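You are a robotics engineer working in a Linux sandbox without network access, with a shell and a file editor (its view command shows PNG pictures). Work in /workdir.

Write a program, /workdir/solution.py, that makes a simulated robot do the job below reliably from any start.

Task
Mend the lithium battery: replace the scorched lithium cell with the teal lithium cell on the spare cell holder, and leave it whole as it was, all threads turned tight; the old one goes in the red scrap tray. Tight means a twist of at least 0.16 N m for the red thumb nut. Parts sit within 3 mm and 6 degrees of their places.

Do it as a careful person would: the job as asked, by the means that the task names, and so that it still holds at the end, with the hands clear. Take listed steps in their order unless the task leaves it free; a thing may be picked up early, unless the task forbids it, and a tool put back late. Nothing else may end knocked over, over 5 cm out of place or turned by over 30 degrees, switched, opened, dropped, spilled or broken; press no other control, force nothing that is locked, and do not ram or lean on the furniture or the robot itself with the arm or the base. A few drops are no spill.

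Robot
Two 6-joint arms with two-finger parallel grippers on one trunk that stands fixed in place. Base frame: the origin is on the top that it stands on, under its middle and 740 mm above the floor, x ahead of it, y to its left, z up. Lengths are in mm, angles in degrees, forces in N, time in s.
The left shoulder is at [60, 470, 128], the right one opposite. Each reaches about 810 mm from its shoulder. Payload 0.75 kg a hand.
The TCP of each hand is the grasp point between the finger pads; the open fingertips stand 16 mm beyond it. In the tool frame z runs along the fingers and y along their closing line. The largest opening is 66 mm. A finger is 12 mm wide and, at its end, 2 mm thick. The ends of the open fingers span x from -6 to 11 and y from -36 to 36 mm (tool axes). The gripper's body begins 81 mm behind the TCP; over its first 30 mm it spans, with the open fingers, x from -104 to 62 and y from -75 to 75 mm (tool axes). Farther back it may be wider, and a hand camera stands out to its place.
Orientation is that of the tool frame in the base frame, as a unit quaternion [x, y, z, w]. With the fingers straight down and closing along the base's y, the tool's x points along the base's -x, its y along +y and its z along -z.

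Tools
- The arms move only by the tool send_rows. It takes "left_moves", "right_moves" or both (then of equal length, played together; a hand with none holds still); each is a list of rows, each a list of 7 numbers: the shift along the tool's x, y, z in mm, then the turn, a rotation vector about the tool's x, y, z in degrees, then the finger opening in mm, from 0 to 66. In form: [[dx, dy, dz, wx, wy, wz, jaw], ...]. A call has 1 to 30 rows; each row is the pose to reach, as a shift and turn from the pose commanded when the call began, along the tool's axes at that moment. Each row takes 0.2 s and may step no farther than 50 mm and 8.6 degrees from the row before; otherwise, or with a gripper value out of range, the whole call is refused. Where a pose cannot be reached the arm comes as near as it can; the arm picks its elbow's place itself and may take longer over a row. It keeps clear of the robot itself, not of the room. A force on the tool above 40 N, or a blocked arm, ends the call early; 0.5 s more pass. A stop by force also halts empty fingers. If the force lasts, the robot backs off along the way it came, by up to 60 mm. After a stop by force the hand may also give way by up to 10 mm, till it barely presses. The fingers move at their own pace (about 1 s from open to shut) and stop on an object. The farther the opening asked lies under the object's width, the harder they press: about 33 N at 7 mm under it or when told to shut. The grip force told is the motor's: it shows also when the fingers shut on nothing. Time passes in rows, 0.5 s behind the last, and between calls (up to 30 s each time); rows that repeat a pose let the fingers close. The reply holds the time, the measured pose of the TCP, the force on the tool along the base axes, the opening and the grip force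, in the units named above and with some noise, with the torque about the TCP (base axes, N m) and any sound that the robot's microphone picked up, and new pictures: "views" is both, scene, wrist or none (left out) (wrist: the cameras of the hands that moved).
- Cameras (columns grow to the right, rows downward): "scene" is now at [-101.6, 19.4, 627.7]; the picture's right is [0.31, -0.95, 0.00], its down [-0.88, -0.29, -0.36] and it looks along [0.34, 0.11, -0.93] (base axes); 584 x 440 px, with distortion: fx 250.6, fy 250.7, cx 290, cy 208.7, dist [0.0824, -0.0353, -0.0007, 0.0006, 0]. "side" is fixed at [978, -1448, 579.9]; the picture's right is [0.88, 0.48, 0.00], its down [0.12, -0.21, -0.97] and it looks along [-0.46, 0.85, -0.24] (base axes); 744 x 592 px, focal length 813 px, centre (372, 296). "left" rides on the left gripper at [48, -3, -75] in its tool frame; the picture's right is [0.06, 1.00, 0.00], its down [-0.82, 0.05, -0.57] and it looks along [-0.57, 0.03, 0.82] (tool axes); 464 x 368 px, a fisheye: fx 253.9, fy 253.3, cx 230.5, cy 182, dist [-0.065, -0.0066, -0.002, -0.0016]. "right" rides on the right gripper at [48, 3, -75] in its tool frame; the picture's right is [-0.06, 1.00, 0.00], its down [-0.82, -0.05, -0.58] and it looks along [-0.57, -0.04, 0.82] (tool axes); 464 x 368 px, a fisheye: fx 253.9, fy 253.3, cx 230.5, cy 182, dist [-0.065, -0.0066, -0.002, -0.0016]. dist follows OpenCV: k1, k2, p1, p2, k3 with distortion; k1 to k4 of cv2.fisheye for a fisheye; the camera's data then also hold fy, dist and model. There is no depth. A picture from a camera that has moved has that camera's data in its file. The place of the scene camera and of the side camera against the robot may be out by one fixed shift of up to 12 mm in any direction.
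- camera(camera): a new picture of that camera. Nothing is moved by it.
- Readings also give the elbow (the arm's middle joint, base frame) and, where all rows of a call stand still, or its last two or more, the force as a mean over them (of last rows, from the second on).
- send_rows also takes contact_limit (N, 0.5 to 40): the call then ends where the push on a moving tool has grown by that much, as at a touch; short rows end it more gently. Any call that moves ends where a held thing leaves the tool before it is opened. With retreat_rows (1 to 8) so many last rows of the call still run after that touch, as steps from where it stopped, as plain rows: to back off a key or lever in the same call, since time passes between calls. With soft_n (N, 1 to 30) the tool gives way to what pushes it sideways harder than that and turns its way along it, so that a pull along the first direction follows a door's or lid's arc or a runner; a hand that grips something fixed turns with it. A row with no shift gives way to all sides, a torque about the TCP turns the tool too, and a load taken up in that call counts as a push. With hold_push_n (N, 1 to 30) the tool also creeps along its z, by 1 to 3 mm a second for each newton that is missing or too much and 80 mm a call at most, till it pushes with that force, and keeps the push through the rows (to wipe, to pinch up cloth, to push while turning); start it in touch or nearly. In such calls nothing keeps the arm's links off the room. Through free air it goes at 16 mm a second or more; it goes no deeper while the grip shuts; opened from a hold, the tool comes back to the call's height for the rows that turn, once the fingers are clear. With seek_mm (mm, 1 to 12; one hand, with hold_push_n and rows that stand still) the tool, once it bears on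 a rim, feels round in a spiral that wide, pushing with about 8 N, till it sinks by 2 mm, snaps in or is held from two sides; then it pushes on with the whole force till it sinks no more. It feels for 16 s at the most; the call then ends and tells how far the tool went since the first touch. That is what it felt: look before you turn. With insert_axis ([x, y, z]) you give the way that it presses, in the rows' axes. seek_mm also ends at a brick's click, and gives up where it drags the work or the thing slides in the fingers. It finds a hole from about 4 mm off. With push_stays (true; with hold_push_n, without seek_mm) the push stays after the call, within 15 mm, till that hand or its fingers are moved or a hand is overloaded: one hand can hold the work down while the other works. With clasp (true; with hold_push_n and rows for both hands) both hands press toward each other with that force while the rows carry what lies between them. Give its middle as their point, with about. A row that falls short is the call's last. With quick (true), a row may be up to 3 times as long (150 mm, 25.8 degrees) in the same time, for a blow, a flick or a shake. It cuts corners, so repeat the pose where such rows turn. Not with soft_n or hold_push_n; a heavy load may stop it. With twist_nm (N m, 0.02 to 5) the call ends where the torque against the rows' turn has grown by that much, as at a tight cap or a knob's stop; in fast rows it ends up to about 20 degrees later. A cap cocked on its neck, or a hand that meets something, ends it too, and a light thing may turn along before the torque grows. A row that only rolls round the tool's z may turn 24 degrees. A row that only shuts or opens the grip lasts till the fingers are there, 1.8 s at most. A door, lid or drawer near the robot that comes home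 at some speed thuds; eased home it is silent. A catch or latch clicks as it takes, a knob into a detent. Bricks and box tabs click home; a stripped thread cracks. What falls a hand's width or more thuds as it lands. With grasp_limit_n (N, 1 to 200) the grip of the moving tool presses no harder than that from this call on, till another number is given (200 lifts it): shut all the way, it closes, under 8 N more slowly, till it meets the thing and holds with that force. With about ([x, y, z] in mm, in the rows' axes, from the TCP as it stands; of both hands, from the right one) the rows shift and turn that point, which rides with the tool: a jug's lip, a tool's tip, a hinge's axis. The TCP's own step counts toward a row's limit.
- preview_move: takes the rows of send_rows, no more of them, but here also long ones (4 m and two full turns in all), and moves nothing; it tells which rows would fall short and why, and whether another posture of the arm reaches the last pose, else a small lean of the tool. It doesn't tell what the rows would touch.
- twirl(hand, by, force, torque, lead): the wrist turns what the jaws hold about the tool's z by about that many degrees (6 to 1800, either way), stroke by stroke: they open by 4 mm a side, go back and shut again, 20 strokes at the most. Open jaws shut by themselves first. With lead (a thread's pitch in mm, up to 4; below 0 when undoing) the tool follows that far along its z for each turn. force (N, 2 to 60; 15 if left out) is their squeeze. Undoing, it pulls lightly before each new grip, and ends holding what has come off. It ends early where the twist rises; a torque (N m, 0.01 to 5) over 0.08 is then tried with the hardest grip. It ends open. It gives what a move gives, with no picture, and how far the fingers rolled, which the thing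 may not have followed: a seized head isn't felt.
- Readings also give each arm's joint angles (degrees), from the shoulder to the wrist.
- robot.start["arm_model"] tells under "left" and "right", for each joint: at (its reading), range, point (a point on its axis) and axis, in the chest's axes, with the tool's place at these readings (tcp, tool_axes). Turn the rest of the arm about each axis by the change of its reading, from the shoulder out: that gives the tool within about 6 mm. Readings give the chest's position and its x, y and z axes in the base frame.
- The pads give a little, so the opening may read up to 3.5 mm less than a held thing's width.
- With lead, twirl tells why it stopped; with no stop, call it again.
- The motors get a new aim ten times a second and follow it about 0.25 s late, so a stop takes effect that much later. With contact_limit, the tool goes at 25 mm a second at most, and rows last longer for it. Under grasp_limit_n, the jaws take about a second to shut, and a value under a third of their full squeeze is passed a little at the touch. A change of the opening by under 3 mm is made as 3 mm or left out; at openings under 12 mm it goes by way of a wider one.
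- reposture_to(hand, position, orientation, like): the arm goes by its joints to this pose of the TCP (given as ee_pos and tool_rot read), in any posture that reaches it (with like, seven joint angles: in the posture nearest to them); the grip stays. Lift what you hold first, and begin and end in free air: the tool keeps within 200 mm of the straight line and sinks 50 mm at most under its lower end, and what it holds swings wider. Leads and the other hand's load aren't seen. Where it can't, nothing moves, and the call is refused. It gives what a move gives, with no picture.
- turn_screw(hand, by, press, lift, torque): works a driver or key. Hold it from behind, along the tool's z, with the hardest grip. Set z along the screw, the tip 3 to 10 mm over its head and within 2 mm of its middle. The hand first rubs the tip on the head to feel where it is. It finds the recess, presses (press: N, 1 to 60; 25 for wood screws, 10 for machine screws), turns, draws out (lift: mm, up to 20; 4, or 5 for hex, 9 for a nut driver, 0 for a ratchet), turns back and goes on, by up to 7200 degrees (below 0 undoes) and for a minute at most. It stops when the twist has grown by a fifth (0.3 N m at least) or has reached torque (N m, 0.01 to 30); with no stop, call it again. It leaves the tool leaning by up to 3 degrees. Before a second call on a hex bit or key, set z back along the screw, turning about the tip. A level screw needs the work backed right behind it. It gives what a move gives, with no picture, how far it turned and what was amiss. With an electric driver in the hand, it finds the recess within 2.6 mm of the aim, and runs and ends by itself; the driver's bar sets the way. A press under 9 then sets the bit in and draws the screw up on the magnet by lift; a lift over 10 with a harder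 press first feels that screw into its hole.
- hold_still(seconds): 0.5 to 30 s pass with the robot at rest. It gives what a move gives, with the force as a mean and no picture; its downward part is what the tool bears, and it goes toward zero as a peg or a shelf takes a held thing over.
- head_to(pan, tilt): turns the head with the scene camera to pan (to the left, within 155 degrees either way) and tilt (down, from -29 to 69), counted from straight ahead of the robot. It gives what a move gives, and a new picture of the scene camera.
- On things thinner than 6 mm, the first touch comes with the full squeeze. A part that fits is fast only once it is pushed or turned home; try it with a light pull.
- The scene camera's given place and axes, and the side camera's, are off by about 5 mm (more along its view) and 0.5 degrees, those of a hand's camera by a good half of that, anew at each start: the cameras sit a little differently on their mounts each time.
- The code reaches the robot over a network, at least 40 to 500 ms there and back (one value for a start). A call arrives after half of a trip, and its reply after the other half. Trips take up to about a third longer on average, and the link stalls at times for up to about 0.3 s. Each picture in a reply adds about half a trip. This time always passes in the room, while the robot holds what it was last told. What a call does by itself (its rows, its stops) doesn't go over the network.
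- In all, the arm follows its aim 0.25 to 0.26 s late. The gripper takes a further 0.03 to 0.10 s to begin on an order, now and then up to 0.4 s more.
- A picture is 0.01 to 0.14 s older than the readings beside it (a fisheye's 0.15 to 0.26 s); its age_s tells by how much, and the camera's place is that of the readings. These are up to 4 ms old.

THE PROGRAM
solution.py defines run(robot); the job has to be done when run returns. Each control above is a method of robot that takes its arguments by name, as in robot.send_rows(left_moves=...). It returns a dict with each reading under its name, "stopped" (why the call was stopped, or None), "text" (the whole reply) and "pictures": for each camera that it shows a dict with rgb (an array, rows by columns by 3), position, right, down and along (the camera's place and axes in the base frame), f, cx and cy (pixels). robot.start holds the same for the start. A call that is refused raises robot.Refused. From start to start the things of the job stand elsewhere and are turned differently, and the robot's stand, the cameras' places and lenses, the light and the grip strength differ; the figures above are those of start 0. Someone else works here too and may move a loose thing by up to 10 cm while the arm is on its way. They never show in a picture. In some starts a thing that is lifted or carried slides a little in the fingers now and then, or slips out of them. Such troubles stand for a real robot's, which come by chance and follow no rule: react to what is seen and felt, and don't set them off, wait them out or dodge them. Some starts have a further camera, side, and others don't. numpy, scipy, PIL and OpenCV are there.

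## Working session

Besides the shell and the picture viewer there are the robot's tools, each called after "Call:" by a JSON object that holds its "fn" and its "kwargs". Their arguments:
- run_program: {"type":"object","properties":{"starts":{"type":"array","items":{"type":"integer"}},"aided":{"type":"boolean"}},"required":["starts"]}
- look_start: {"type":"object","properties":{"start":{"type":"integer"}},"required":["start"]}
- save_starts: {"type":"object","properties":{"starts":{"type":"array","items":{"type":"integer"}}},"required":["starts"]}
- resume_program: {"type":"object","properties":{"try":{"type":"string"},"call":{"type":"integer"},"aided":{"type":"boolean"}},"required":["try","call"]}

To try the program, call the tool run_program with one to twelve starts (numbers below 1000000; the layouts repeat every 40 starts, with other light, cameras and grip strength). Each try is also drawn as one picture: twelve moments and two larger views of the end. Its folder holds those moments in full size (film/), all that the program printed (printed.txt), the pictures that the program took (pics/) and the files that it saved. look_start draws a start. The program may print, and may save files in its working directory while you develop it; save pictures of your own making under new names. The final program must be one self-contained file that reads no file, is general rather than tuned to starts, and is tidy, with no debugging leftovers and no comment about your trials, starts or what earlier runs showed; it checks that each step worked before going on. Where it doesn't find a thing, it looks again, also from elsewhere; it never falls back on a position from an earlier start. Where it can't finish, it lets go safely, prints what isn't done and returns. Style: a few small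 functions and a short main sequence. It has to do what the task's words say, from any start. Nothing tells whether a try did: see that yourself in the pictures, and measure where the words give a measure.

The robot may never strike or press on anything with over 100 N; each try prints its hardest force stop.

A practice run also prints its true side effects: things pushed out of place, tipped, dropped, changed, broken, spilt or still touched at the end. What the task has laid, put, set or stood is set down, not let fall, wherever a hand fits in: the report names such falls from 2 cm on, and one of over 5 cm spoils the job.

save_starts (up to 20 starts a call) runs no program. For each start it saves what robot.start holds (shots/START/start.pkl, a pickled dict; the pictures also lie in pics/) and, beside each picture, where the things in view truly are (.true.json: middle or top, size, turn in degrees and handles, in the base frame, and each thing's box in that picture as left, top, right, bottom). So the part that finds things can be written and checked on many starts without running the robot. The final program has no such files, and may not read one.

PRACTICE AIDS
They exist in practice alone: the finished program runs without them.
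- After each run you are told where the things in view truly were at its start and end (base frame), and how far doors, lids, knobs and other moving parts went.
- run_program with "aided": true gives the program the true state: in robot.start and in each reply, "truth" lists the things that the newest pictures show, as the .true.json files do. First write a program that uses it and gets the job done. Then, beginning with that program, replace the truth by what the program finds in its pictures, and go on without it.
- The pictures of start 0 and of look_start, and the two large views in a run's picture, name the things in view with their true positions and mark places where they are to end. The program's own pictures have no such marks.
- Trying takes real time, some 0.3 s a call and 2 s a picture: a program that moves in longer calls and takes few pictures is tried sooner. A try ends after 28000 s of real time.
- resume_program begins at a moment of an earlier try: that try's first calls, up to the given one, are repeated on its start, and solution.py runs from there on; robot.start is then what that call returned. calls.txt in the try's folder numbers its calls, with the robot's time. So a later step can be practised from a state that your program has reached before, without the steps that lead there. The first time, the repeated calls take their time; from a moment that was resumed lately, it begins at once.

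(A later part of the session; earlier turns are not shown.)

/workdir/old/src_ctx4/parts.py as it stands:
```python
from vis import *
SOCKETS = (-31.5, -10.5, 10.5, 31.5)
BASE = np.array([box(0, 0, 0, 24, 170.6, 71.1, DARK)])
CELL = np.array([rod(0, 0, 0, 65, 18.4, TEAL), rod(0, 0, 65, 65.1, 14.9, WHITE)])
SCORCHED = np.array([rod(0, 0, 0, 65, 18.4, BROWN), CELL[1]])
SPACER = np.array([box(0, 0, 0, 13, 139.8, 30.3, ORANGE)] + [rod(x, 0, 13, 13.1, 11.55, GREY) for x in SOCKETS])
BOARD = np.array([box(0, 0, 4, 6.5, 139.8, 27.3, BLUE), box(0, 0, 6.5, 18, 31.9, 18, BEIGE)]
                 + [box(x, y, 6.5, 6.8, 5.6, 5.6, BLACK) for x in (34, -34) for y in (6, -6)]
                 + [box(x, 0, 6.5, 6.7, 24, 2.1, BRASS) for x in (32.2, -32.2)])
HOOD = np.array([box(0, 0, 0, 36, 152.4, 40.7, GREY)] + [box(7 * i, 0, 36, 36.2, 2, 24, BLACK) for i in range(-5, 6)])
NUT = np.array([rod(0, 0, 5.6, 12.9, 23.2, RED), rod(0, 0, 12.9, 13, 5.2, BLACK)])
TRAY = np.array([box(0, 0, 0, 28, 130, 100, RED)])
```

```bash
cd /workdir && sed -n 275,296p src/job.py; cat src/geo.py src/parts.py src/scene.py
```

```text
                return T
        raise Trouble('there is no room to put the %s down' % part.name)

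    def approach(self, arm, part, grasps):
        """Brings the open fingers round a part."""
        def goal(above=0):
            return raised(self.place(part), above) @ grasp

        places = [self.place(part)] + [self.battery.T @ part.seat] * (part in self.layers)
        grasp, arm.jaw = max(grasps, key=lambda grasp: sum(self.rate(arm, T @ grasp) for T in places)), 66
        self.travel(arm, goal() @ pose((25, 0, 0)))
        self.sight(arm, part, 25)
        arm.jaw = part.opening
        arm.move(arm.within_reach(goal(32)), 2.5)
        self.sight(arm, part, 5)
        arm.move(goal(14), 1.5, 12)
        arm.move(goal(), 1.5, 8)

    def take(self, arm, part, grasps=None):
        """Closes the fingers on a part and draws it straight up, off its guides."""
        self.approach(arm, part, grasps or part.grasps())
        T = self.unscrew(arm, part) if part in self.nuts and part.T is None else self.place(part)
import cv2
import numpy as np
from scipy.optimize import least_squares
from scipy.spatial.transform import Rotation


# ---------------------------------------------------------------- poses (4 x 4, mm and degrees)

def pose(place=(0, 0, 0), turn=(0, 0, 0)):
    T = np.eye(4)
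    T[:3, :3] = cv2.Rodrigues(np.radians(np.array(turn, float)))[0]
    T[:3, 3] = place
    return T


def flat(x=0, y=0, z=0, yaw=0):
    return pose((x, y, z), (0, 0, yaw))


def frame(place, axes):
    T = pose(place)
    T[:3, :3] = axes
    return T


def to_pose(v):
    return pose(v[:3], v[3:])


def to_vector(T):
    return np.r_[T[:3, 3], Rotation.from_matrix(T[:3, :3]).as_rotvec(degrees=True)]


def inv(T):
    return frame(-T[:3, :3].T @ T[:3, 3], T[:3, :3].T)


def apply(T, points):
    return np.asarray(points, float) @ T[:3, :3].T + T[:3, 3]


def gap(goal, T):
    """Shift and turn, along the base's axes, that take T to the goal."""
    return to_vector(frame(goal[:3, 3] - T[:3, 3], goal[:3, :3] @ T[:3, :3].T))


def yaw_of(T):
    """The turn about the vertical, by the y axis, which stays level in all poses used here."""
    return np.degrees(np.arctan2(-T[0, 1], T[1, 1]))


def bearing(v):
    return np.degrees(np.arctan2(v[..., 1], v[..., 0]))


def wrap(angle):
    return (angle + 180) % 360 - 180


def best(fits):
    """The pair of score and pose with the highest score."""
    return max(fits, key=lambda fit: fit[0])


def raised(T, height):
    return pose((0, 0, height)) @ T


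def norm(v):
    return np.linalg.norm(v, axis=-1)


def unit(v):
    return v / (norm(v)[..., None] + 1e-9)


def grid(*ranges):
    return np.stack(np.meshgrid(*ranges, indexing='ij'), -1).reshape(-1, len(ranges))


def span(half, step):
    return np.arange(-round(half / step), round(half / step) + 1) * step


from vis import *
SOCKETS = (-31.5, -10.5, 10.5, 31.5)
BASE = np.array([box(0, 0, 0, 24, 170.6, 71.1, DARK)])
POSTS = np.array([box(0, 0, 24, 104, 140, 30, BRASS)])
CELL = np.array([rod(0, 0, 0, 65, 18.4, TEAL), rod(0, 0, 65, 65.1, 14.9, WHITE)])
SCORCHED = np.array([rod(0, 0, 0, 65, 18.4, BROWN), CELL[1]])
SPACER = np.array([box(0, 0, 0, 13, 139.8, 30.3, ORANGE)] + [rod(x, 0, 13, 13.1, 11.55, GREY) for x in SOCKETS])
BOARD = np.array([box(0, 0, 4, 6.5, 139.8, 27.3, BLUE), box(0, 0, 6.5, 18, 31.9, 18, BEIGE)]
                 + [box(x, y, 6.5, 6.8, 5.6, 5.6, BLACK) for x in (34, -34) for y in (6, -6)]
                 + [box(x, 0, 6.5, 6.7, 24, 2.1, BRASS) for x in (32.2, -32.2)])
HOOD = np.array([box(0, 0, 0, 36, 152.4, 40.7, GREY)] + [box(7 * i, 0, 36, 36.2, 2, 24, BLACK) for i in range(-5, 6)])
NUT = np.array([rod(0, 0, 5.6, 12.9, 23.2, RED), rod(0, 0, 12.9, 13, 5.2, BLACK)])
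TRAY = np.array([box(0, 0, 0, 28, 130, 100, RED)])


from parts import *
# ---------------------------------------------------------------- the bench from above

MESH, MAST = 4, 45
MAP = grid(np.arange(-260, 561, MESH), np.arange(-560, 561, MESH)).reshape(206, -1, 2)


def tint(rgb):
    r, g, b = np.moveaxis(np.log(np.maximum(rgb, 0) + 8.), -1, 0)
    return np.stack([r - g, b - g, (r + g + b) / 20], -1)


def likeness(view, colour):
    """How like the colour each pixel is (0 to 1), with the bench as the reference for white."""
    green = -tint(view.image)[..., :2].max(-1)
    low, high = np.percentile(green[view.mask > 0], [75, 95])
    balanced = view.image * BENCH / np.median(view.image[(green > low) & (green < high)], 0)
    scale = norm(tint(colour) - tint(GREY if colour == BENCH else BENCH))
    return np.float32(view.mask * np.clip(1.7 - 2 * norm(tint(balanced) - tint(colour)) / scale, 0, 1))


def from_above(view, image, height):
    points = apply(inv(view.T), np.dstack([MAP, np.full(MAP.shape[:2], height)]))
    return np.clip(view.sample(view.pixels(points), image)[..., 0], 0, 1) * (points[..., 2] > 0)


def marks(shape, rest, ring):
    """Groups of points, each with the colour that shows there when the shape rests on the bench."""
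    groups = {}
    for index, solid in enumerate(shape):
        points = solid[1:4] + solid[4:7] * grid(*(np.linspace(-1, 1, int(h / 12) + 2) * (1 - 5 / max(h, 7)) for h in solid[4:7]))
        above = shape[index + 1:]
        hidden = (abs(points[:, None, :2] - above[:, 1:3]) < above[:, 4:6] + 3).all(-1) & (above[:, 6] > 1)
        if solid[6] > 1:
            groups.setdefault(tuple(solid[7:]), []).extend(apply(rest, points[~hidden.any(1)]))
    half = abs(apply(rest, corners(shape))).max(0)[:2] + ring
    around = np.array([(x, y) for x, y in grid(span(1, .5), span(1, .5)) if max(abs(x), abs(y)) == 1]) * half
    return [(colour, np.array(points)) for colour, points in groups.items() if points] + [(BENCH, np.c_[around, 0 * around[:, 0]])]


def find(view, shape, rest, ring, allowed=1):
    """Score (0 to 1) and likeliest pose of a shape that rests on the bench, by its colours."""
    groups, layers = marks(shape, rest, ring), {}
    for colour, points in groups:
        like = likeness(view, colour)
        layers.update({(colour, z): from_above(view, like, z) for z in set(points[:, 2].round())})
    found = []
    for yaw in range(0, 180, 10):
        score = allowed
        for colour, points in groups:
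            cells = np.round(apply(flat(yaw=yaw), points)[:, :2] / MESH).astype(int)
            share = np.mean([np.roll(layers[colour, z], -cell, (0, 1)) for cell, z in zip(cells, points[:, 2].round())], 0)
            score = score * share ** (1 / len(groups))
        score = cv2.GaussianBlur(score, (0, 0), .8)
        found.append((score.max(), flat(*MAP.reshape(-1, 2)[score.argmax()], 0, yaw) @ rest))
    return best(found)


def distance(mask):
    """How far each cell of the map lies inside the mask; below 0 outside it."""
    inside, outside = (cv2.distanceTransform(np.uint8(m), cv2.DIST_L2, 5) for m in (mask, ~mask))
    return MESH * (inside - outside)


def covered(points):
    """The cells of the map under the hull of the points."""
    cells = np.int32((points[:, :2] - MAP[0, 0]) / MESH + .5)[:, ::-1].copy()
    return cv2.fillConvexPoly(np.zeros(MAP.shape[:2], np.uint8), cv2.convexHull(cells), 1)


class Bench:
    """The free room over the bench; whatever is not known is taken to rise steeply from its outline."""

    def __init__(self, view, bodies):
        bare = np.uint8(cv2.medianBlur(from_above(view, likeness(view, BENCH), 0), 3) > .8)
        known, eye = np.zeros(bare.shape), view.T[:3, 3]
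        for points in [apply(T, corners(solid[None])) for shape, T in bodies for solid in shape]:
            bare |= cv2.dilate(covered(eye + (points - eye) * eye[2] / (eye[2] - points[:, 2:])), np.ones((5, 5)))
            known = np.maximum(known, covered(points) * points[:, 2].max())
        height = np.maximum(known, 2 * distance(cv2.morphologyEx(bare, cv2.MORPH_OPEN, np.ones((7, 7))) == 0))
        height[norm(MAP) < MAST] = 999
        self.space = np.stack([distance(height <= z) for z in range(0, 300, 5)], -1)

    def room(self, points):
        """How far the nearest of the points is, sideways, from anything that reaches its height."""
        cells = np.clip((points - [*MAP[0, 0], 5]) / [MESH, MESH, 5] + .5, 0, np.array(self.space.shape) - 1)
        return self.space[tuple(np.moveaxis(cells.astype(int), -1, 0))].min(-1)
```

```bash
cd /workdir && cat src/vis.py; cat src/rec.py; cat src/exp15.py; cat mkres.py; cat ctx.sh
```

```text
from geo import *
# ---------------------------------------------------------------- pictures and shapes

BENCH, GREY, DARK, BLACK = (135, 170, 125), (118, 116, 107), (58, 57, 52), (35, 30, 30)
RED, TEAL, BROWN, WHITE = (205, 60, 48), (56, 170, 150), (65, 45, 35), (225, 220, 210)
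ORANGE, BLUE, BRASS, BEIGE = (230, 120, 35), (35, 65, 150), (200, 160, 70), (215, 205, 175)


def box(x, y, z0, z1, length, width, colour):
    return [0, x, y, (z0 + z1) / 2, length / 2, width / 2, (z1 - z0) / 2, *colour]


def rod(x, y, z0, z1, width, colour):
    return [1, *box(x, y, z0, z1, width, width, colour)[1:]]


def shifted(shape, place):
    return shape + np.r_[0, place, np.zeros(6)]


def corners(shape):
    return (shape[:, None, 1:4] + shape[:, None, 4:7] * grid([-1, 1], [-1, 1], [-1, 1])).reshape(-1, 3)


def cast(shape, T, rays):
    """Distance and colour at which rays from the origin meet a shape placed at T."""
    eye, half = inv(T)[:3, 3] - shape[:, 1:4], shape[:, 4:7]
    d = (rays @ T[:3, :3])[:, None] + 1e-9
    near, far = (-eye - half * np.sign(d)) / d, (-eye + half * np.sign(d)) / d
    a, b = (d[..., :2] ** 2).sum(-1), (d[..., :2] * eye[:, :2]).sum(-1)
    square = b * b - a * ((eye[:, :2] ** 2).sum(-1) - half[:, 0] ** 2)
    root, is_rod = np.sqrt(abs(square)) * np.sign(square), shape[:, 0] > 0
    enter = np.where(is_rod, (-b - root) / a, near[..., :2].max(-1))
    leave = np.where(is_rod, (-b + root) / a, far[..., :2].min(-1))
    depth = np.maximum(enter, near[..., 2])
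    depth[(depth > np.minimum(leave, far[..., 2])) | (depth < 0)] = 1e4
    hit = np.arange(len(rays)), depth.argmin(1)
    return depth[hit], shape[hit[1], 7:] * np.where(enter[hit] > near[..., 2][hit], .7, 1)[:, None]


def paint(bodies, rays):
    depth, colour = np.full(len(rays), 9e3), np.tile(np.array(BENCH, float), (len(rays), 1))
    for shape, T in bodies:
        d, c = cast(shape, T, rays)
        colour[d < depth] = c[d < depth]
        depth = np.minimum(depth, d)
    return depth, colour


def outline(shape, eye):
    """Points on a shape's edges as seen from the eye, and the edges' directions."""
    rows = []
    for solid in shape:
        middle, half = solid[1:4], solid[4:7]
        levels = np.array([[0, 0, 1], [0, 0, -1]])[:2 if half[2] > .3 else 1]
        if solid[0]:
            angles = np.linspace(0, 2 * np.pi, max(12, int(4 * half[0])), endpoint=False)
            ring = np.c_[np.cos(angles), np.sin(angles), 0 * angles]
            rows += [np.c_[middle + (ring + z) * half, np.cross([0, 0, 1], ring)] for z in levels]
            x, y, _ = eye - middle
            angles = np.arctan2(y, x) + np.arccos(min(1, half[0] / np.hypot(x, y))) * np.array([1, -1])
            uprights, lines = np.c_[np.cos(angles), np.sin(angles), 0 * angles], []
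        else:
            uprights = np.array([[1, 1, 0], [1, -1, 0], [-1, -1, 0], [-1, 1, 0]])
            lines = [(uprights[i] + z, uprights[i - 1] + z) for z in levels for i in range(4)]
        for a, b in lines + [(c - levels[0], c + levels[0]) for c in uprights]:
            count = int(norm((b - a) * half) / 2.5)
            along = (np.arange(count)[:, None] + .5) / max(count, 1)
            rows.append(np.c_[middle + (a + along * (b - a)) * half, np.tile(unit(b - a), (count, 1))])
    return np.hsplit(np.vstack(rows), 2)


class View:
    """A picture with its lens; T is the camera's pose and mask the pixels that show the room."""

    def __init__(self, picture, T=None):
        self.rgb = picture['rgb']
        self.image = cv2.GaussianBlur(self.rgb.astype(np.float32), (0, 0), .7)
        self.fisheye, self.dist = picture.get('model') == 'fisheye', np.array(picture.get('dist', np.zeros(5)), float)
        self.K = np.array([[picture['f'], 0, picture['cx']], [0, picture.get('fy', picture['f']), picture['cy']], [0, 0, 1]])
        given = frame(picture['position'], np.c_[picture['right'], picture['down'], picture['along']])
        self.T = given if T is None else T
        self.mask = np.zeros(self.rgb.shape[:2], np.uint8)
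        cv2.circle(self.mask, (int(picture['cx']), int(picture['cy'])), 245 if self.fisheye else 999, 1, -1)
        self.mask[:3] = self.mask[-3:] = self.mask[:, :3] = self.mask[:, -3:] = 0

    def pixels(self, points):
        """Where points in the camera's frame appear."""
        k, r = self.dist, norm(points[..., :2]) + 1e-9
        if self.fisheye:
            t = np.arctan2(r, points[..., 2])
            bent = t * np.polyval([*k[::-1], 1], t * t)
        else:
            t = np.minimum(r / np.maximum(points[..., 2], 1e-3), 1.7)
            bent = t * np.polyval([k[4], k[1], k[0], 1], t * t)
        return points[..., :2] * (bent / r)[..., None] * np.diag(self.K)[:2] + self.K[:2, 2]

    def rays(self, pixels):
        undistort = cv2.fisheye.undistortPoints if self.fisheye else cv2.undistortPoints
        xy = undistort(np.array(pixels, float).reshape(-1, 1, 2), self.K, self.dist)[:, 0]
        return unit(np.c_[xy, np.ones(len(xy))])

    def sample(self, pixels, image=None):
        spots = pixels.reshape(len(pixels), -1, 2).astype(np.float32)
        values = cv2.remap(self.image if image is None else image, spots, None, cv2.INTER_CUBIC, borderMode=cv2.BORDER_REPLICATE)
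        return values.reshape(*pixels.shape[:-1], -1)

    def shows(self, pixels):
        column, row = np.clip(np.round(pixels).astype(int), 0, np.array(self.mask.shape[::-1]) - 1).T
        return self.mask[row, column] > 0

    def across(self, T, points, directions):
        """Pixels of edge points and the edges' normals in the picture."""
        pixels = self.pixels(apply(T, points))
        along = unit(self.pixels(apply(T, points + .1 * directions)) - pixels)
        return pixels, along[:, ::-1] * [-1, 1]

    def edges(self, shape, T, others=()):
        """The visible edge points of a shape at T (camera frame), with the change of colour due across each."""
        points, directions = outline(shape, inv(T)[:3, 3])
        pixels, normals = self.across(T, points, directions)
        seen, bodies = apply(T, points), [(shape, T), *others]
        keep = self.shows(pixels) & (seen[:, 2] > 10)
        keep[keep] = paint(bodies, unit(seen[keep]))[0] > norm(seen[keep]) - .5
        change = np.zeros_like(points)
        if keep.any():
            sides = [paint(bodies, self.rays((pixels + side * normals)[keep]))[1] for side in (1, -1)]
            change[keep] = sides[0] - sides[1]
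        change -= .5 * change.mean(1, keepdims=True)
        keep = norm(change) > 15
        return points[keep], directions[keep], unit(change[keep])

    def snap(self, pixels, normals, change, reach):
        """The nearby pixels at which the colour changes as it should, and how clearly (0 to 1)."""
        steps = np.arange(-reach - 1, reach + 1.1, .5)
        profile = (self.sample(pixels[:, None] + normals[:, None] * steps[:, None]) * change[:, None]).sum(-1)
        slope = profile[:, 2:] - profile[:, :-2]
        a, b, c, steps = slope[:, :-2], slope[:, 1:-1], slope[:, 2:], steps[2:-2]
        peaks = b * (b >= a) * (b >= c)
        peak = np.arange(len(b)), (peaks * np.exp(-.5 * (steps / reach) ** 2)).argmax(1)
        shift = steps[peak[1]] + .25 * np.clip((a - c)[peak] / np.minimum((a - 2 * b + c)[peak], -1e-6), -2, 2)
        return pixels + shift[:, None] * normals, np.clip((peaks[peak] - 3) / 10, 0, 1)

    def search(self, edges, poses, blur):
        """The pose among many whose edges match the picture best."""
        points, directions, change = (a[::len(a) // 150 + 1] for a in edges)
        step = self.across(poses[len(poses) // 2], points, directions)[1] * blur * 1.6
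        image, scores = cv2.GaussianBlur(self.image, (0, 0), blur), []
        for some in np.array_split(poses, len(poses) // 2000 + 1):
            pixels = self.pixels(points @ some[:, :3, :3].transpose(0, 2, 1) + some[:, None, :3, 3])
            match = ((self.sample(pixels + step, image) - self.sample(pixels - step, image)) * change).sum(-1)
            scores.append(np.tanh(np.maximum(match, -10) / 40).mean(1))
        return poses[np.concatenate(scores).argmax()]

    def refine(self, edges_at, prior, slack, T, reaches):
        """Pulls the pose T onto the edges in the picture; gives it, the share of edges met and their weight."""
        v, hold = to_vector(inv(prior) @ T), 1 / np.square(slack)
        for reach in reaches:
            points, directions, change = edges_at(prior @ to_pose(v))
            if len(points) < 12:
                return T, 0, np.diag(hold)
            pixels, normals = self.across(prior @ to_pose(v), points, directions)
            found, clear = self.snap(pixels, normals, change, reach)

            def miss(v):
                return ((self.pixels(apply(prior @ to_pose(v), points)) - found) * normals).sum(1)

            for _ in range(4):
                r = miss(v)
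                J = np.stack([miss(v + .01 * e) - r for e in np.eye(6)], 1) / .01
                weighted = J.T * clear / (4 + (8 * r / reach) ** 2)
                v = v - np.linalg.solve(weighted @ J + np.diag(hold), weighted @ r + hold * v)
        self.last = points, prior @ to_pose(v), clear * (abs(miss(v)) < 1)  #DEV
        return prior @ to_pose(v), np.mean(clear * (abs(miss(v)) < 1)), weighted @ J

    def fit(self, shape, guess, pivot, reach, turn, slack, others=()):
        """Match and pose of a shape that lies within reach and turn of the guess, along the pivot's axes."""
        to_camera, inside = inv(self.T), inv(pivot) @ guess
        others = [(s, to_camera @ T) for s, T in others]

        def edges_at(T):
            points, directions, change = self.edges(shape, T @ inside, others)
            return apply(inside, points), directions @ inside[:3, :3].T, change

        T = prior = to_camera @ pivot
        for blur in (3, 1.2):
            edges, step = edges_at(T), 1.6 * blur * norm(prior[:3, 3]) / self.K[0, 0]
            if len(edges[0]) < 12:
                return 0, guess
            swing = min(turn, np.degrees(step / abs(edges[0][:, :2]).max())) or 1
            moves = grid(span(reach, step), span(reach, step), [0], span(turn, swing))
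            T = self.search(edges, T @ np.array([flat(*move) for move in moves]), blur)
            reach, turn = min(reach, 1.5 * step), min(turn, 1.5 * swing)
        T, match, self.weight = self.refine(edges_at, prior, slack, T, (5, 3, 2, 1.5))
        return match, self.T @ T @ inside

    def settle(self, shape, guess, reach, turn, others=(), rise=2):
        """Match and pose of a shape that rests level, within about rise of the guessed height."""
        points = apply(guess, corners(shape))
        pivot = flat(*points.mean(0)[:2], points[:, 2].max(), yaw_of(guess))
        match, T = self.fit(shape, guess, pivot, reach, turn, [9 + reach, 9 + reach, rise, .7, .7, .1 + turn], others)
        move = inv(pivot) @ T @ inv(guess) @ pivot
        return match, pivot @ flat(*move[:3, 3], yaw_of(move)) @ inv(pivot) @ guess



import pickle as _pickle, traceback as _tb, base64 as _b64
np.set_printoptions(precision=1, suppress=True, linewidth=200)
class Recorder:
    def __init__(s, robot):
        s.r, s.start, s.Refused, s.log, s.notes = robot, robot.start, robot.Refused, [], []
        s.log.append(('start', {}, s.lean(robot.start))); s.tag = ''; s.last = robot.start; s.true = robot.start.get('truth', []); s.base = SAVED['call'] if SAVED else 0
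    def lean(s, rep):
        rep = dict(rep)
        rep['pictures'] = {k: {a: (cv2.imencode('.png', b)[1] if a == 'rgb' else b) for a, b in p.items()} for k, p in rep.get('pictures', {}).items()}
        return rep
    def brief(s, name, near=None):
        L = [t for t in s.true if name.replace('spare cell', 'teal').replace('scorched cell', 'scorched') in t['name'] and 'centre' in t]
        if not L: return ''
        t = min(L, key=lambda t: 0 if near is None else norm(np.array(t['centre'][:2]) - near[:2, 3]))
        return '%s %s y%s t%s' % (t['centre'][:2], t['foot_top_z'][0], t.get('yaw'), t.get('tilt'))
    def off(s, part, T):
        key = {'spare cell': 'teal', 'scorched cell': 'scorched', 'board': 'board', 'spacer': 'spacer', 'hood': 'hood', 'nut': 'nut', 'cell': 'teal'}[part.name]
        L = [t for t in s.true if key in t['name'] and 'centre' in t]
        if not L: return ''
        c = apply(T, [0, 0, corners(part.shape)[:, 2].max() / 2])
        t = min(L, key=lambda t: norm(np.array(t['centre'][:3]) - c))
        return 'true %s t%s/%.0f' % ((np.array(t['centre'][:3]) - c).round().astype(int), t.get('tilt'), np.degrees(np.arccos(min(1, T[2, 2]))))
    def z(s, arm):
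        L = [t for t in s.last.get('truth', []) if 'centre' in t and 'foot_top_z' in t and arm.held.name.split()[-1] in t['name']]
        if not L: return ''
        t = min(L, key=lambda t: norm(np.array(t['centre']) - apply(arm.T @ arm.hold, arm.held.shape[0, 1:4])))
        return 'true %d t%s' % (t['foot_top_z'][0], t.get('tilt'))
    def nut(s, T):
        N = [t for t in s.true if 'nut' in t['name']]; B = [t for t in s.true if 'base' in t['name']]
        if not N or not B: return ''
        n = min(N, key=lambda t: norm(np.array(t['centre'][:2]) - T[:2, 3])); b = B[0]
        return 'z%d rel %d tilt %d base %s %d' % (n['foot_top_z'][0], (b['yaw'] - n['yaw'] + 180) % 360 - 180, n['tilt'], b['centre'][:2], b['yaw'])
    def __getattr__(s, name):
        def call(**k):
            rep = getattr(s.r, name)(**k)
            s.log.append((name, k, s.lean(rep))); s.last = rep
            if rep.get('pictures') and 'truth' in rep: s.true = rep['truth']
            for l in rep['text'].split('\n'):
                if 'sound' in l or 'heard' in l or 'microphone' in l: print('   SOUND', l)
            return rep
        return call
def _freeze(x, parts):
    if isinstance(x, Part):
        if x not in parts: parts.append(x)
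        return ('#part', parts.index(x))
    if isinstance(x, list): return [_freeze(y, parts) for y in x]
    return x
def _thaw(x, parts):
    if isinstance(x, tuple) and len(x) == 2 and isinstance(x[0], str) and x[0] == '#part': return parts[x[1]]
    if isinstance(x, list): return [_thaw(y, parts) for y in x]
    return x
def state(job, index, name):
    parts = []
    d = dict(call=REC.base + len(REC.log) - 1, index=index, job={k: _freeze(v, parts) for k, v in job.__dict__.items() if k not in ('robot', 'arms', 'scene', 'bench')},
             arms=[{k: _freeze(v, parts) for k, v in a.__dict__.items() if k not in ('robot', 'reply')} for a in job.arms])
    d['parts'] = [p.__dict__ for p in parts]
    if hasattr(job, 'bench'): d['space'] = np.clip(job.bench.space, -120, 120).astype(np.int8)
    REC.notes.append(('state', len(REC.log) - 1, _pickle.dumps(d)))
    print('== %d %s call %d t=%.0f' % (index, name, d['call'], REC.last['time']))
def restore(robot, job):
    if not SAVED: return job, 0
    parts = [Part.__new__(Part) for _ in SAVED['parts']]
    for p, d in zip(parts, SAVED['parts']): p.__dict__.update(d)
    fresh = job.layers
    job.__dict__.update({k: _thaw(v, parts) for k, v in SAVED['job'].items()})
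    job.hood = job.layers[2]
    for p, f in zip(job.layers, fresh): p.gates, p.grip, p.opening = f.gates, f.grip, f.opening
    for a, d in zip(job.arms, SAVED['arms']): a.__dict__.update({k: _thaw(v, parts) for k, v in d.items()})
    if 'space' in SAVED: job.bench = Bench.__new__(Bench); job.bench.space = SAVED['space'].astype(np.float32)
    return job, SAVED['index']
import builtins as _bi
def print(*a, **k):
    with open('debug.txt', 'a') as f: _bi.print(*a, **k, file=f)
    if a and str(a[0]).startswith(('Trouble:', 'Not done', 'The battery is', 'CRASH')): _bi.print(*a)
_run = run
def run(robot):
    global REC
    REC = Recorder(robot)
    try:
        _run(REC)
    except BaseException:
        print('CRASH', _tb.format_exc()[-700:])
    finally:
        _pickle.dump((REC.log, REC.notes), open('log.pkl', 'wb'))

def rel(arm, T):
    L = arm.reply.get('truth', [])
    N = [t for t in L if 'nut' in t['name']]; B = [t for t in L if 'base' in t['name']]
    if not N or not B: return '?'
    n = min(N, key=lambda t: norm(np.array(t['centre'][:2]) - T[:2, 3])); b = B[0]
    return '%d/%d' % ((b['yaw'] - n['yaw'] + 180) % 360 - 180, b['yaw'])

def twists(job):
    nut = job.nuts[0]; arm = job.nearest(job.place(nut))
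    job.survey()
    job.approach(arm, nut, nut.grasps())
    T = job.place(nut)
    for k, push in enumerate((0, 7, 0, 7, 7)):
        for _ in range(2): T = job.stroke(arm, nut, T, -1)[0]
        drags = []
        for _ in range(4):
            T = job.stroke(arm, nut, T, 1, 15, twist_nm=.15)[0]
            if arm.reply['stopped']: break
            drags.append(arm.twist())
        drag = np.median(drags) if drags else .06
        if arm.leeway(1) < 120:
            arm.roll(-150, nut.opening); arm.grip(0)
        arm.rows([[0, 0, push, 0, 0, 0]] * 3, views='wrist')
        out = ['%.0f@%s' % (100 * (arm.twist() - drag), rel(arm, T))]
        for j in range(8 if k < 4 else 16):
            arm.rows([[0, 0, 0, 0, 0, 7]] * 2)
            a = arm.twist() - drag
            arm.rows([[0] * 6] * 4, views='wrist')
            out.append('%.0f,%.0f@%s' % (100 * a, 100 * (arm.twist() - drag), rel(arm, T)))
        print('\nTW push', push, 'drag %.2f' % drag, 'Fz %.0f' % arm.reply[arm.side + '_wrist_force'][2], ' '.join(out))
        arm.rows([[0, 0, -push, 0, 0, 0]] * 2)
        arm.grip(nut.opening); arm.step(raised(arm.T, 32), 10); job.sight(arm, nut, 30)
        job.approach(arm, nut, nut.grasps()); T = job.place(nut)

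def steps(job):
    return [('prep', job.prepare), ('twists', twists, job)]
import sys,base64,zlib,os
from lg import *
if len(sys.argv)>1:
    n,s,index=map(int,sys.argv[1:4])
    log,notes=load(n,s)
    d=[d for d in (pickle.loads(x[2]) for x in notes if x[0]=='state') if d['index']==index][0]
    open('src/saved.py','w').write('import pickle as _p, base64 as _b, zlib as _z\nSAVED=_p.loads(_z.decompress(_b.b64decode(%r)))\n'%base64.b64encode(zlib.compress(pickle.dumps(d),9)).decode())
    print('resume',os.path.basename(rundir(n,s)),'call',d['call'])
else: open('src/saved.py','w').write('SAVED=None\n')
os.system('python3 mk.py geo vis parts scene arm job saved %s rec; python3 -m py_compile solution.py; wc -c solution.py'%os.environ.get('X',''))
#!/bin/bash
# ctx.sh RUN START [before] [after] [count]
f=$(printf "runs/%03d_start%s/debug.txt" $1 $2)
grep -n -m ${5:-1} -B${3:-10} -A${4:-6} "^Trouble" $f | cut -c1-200
```

```bash
cd /workdir && ls runs | tail -20; grep -hE "stroke [0-9]|tighten|STOP" runs/041_*55*/debug.txt | tail -32
```

```text
037_start41
038_start64
039_start41
040_start41
041_start41
041_start48
041_start49
041_start51
041_start53
041_start55
041_start56
041_start57
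041_start58
041_start59
041_start61
041_start64
042_start49
042_start56
042_start58
042_start61
   off [-0.9  0.2 -0.5] stroke 318 z 99.6 m 0.75 w 22.7 0.03 z100 rel -107 tilt 0 base [166.0, 45.0] -110
   off [-0.5 -0.2 -0.2] stroke 319 z 99.4 m 0.72 w 22.7 0.04 z99 rel -148 tilt 0 base [166.0, 45.0] -110
   off [-0.6 -0.6 -0.7] stroke 319 z 98.8 m 0.73 w 22.3 0.03 z99 rel 170 tilt 0 base [166.0, 44.0] -110
   off [-0.4 -1.1 -0.1] stroke 319 z 98.7 m 0.63 w 22.7 0.07 z98 rel 130 tilt 0 base [166.0, 44.0] -110
   off [ 0.  -1.2 -0.3] stroke 319 z 98.4 m 0.70 w 22.3 0.05 z97 rel 88 tilt 0 base [166.0, 43.0] -110
   off [ 0.8 -1.  -0.5] stroke 319 z 97.9 m 0.67 w 22.3 0.08 z97 rel 45 tilt 0 base [166.0, 43.0] -110
   off [-0.1 -2.3 -0.9]   STOP stopped in row 9 (right hand): the torque grew by the amount asked; the commanded pose is now the measured one []
 stroke 107 z 97.0 m 0.67 w 22.3 -0.22 z96 rel 4 tilt 0 base [166.0, 42.0] -110
   tighten drag 0.05 [19.2 26.5 32.1]
   off [-0.5  0.1 -0. ] stroke 318 z 100.1 m 0.73 w 22.7 0.08 z100 rel -76 tilt 0 base [164.0, 45.0] -113
   off [-0.1  0.9 -0.7] stroke 318 z 99.4 m 0.70 w 22.7 0.09 z99 rel -116 tilt 0 base [164.0, 46.0] -113
   off [ 0.   0.7 -0.2] stroke 319 z 99.3 m 0.71 w 22.3 0.10 z98 rel -160 tilt 0 base [164.0, 46.0] -113
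   off [ 0.2  1.4 -0.8] stroke 319 z 98.4 m 0.69 w 22.7 0.01 z98 rel 162 tilt 0 base [165.0, 47.0] -113
   off [ 1.   1.1 -0.5] stroke 319 z 98.0 m 0.70 w 22.3 0.05 z97 rel 120 tilt 0 base [165.0, 47.0] -113
   off [-0.3  2.  -0.7]   STOP stopped in row 24 (left hand): the torque grew by the amount asked; the commanded pose is now the measured one []
 stroke 318 z 97.2 m 0.69 w 22.3 -0.02 z96 rel 79 tilt 0 base [164.0, 48.0] -113
   tighten drag 0.08 []
   off [ 0.4  1.3 -0.3]   STOP stopped in row 4 (left hand): the torque grew by the amount asked; the commanded pose is now the measured one []
 stroke 31 z 96.9 m 0.70 w 22.3 -0.20 z96 rel 37 tilt 0 base [164.0, 47.0] -113
   tighten drag 0.08 [25.8 27.9]
```

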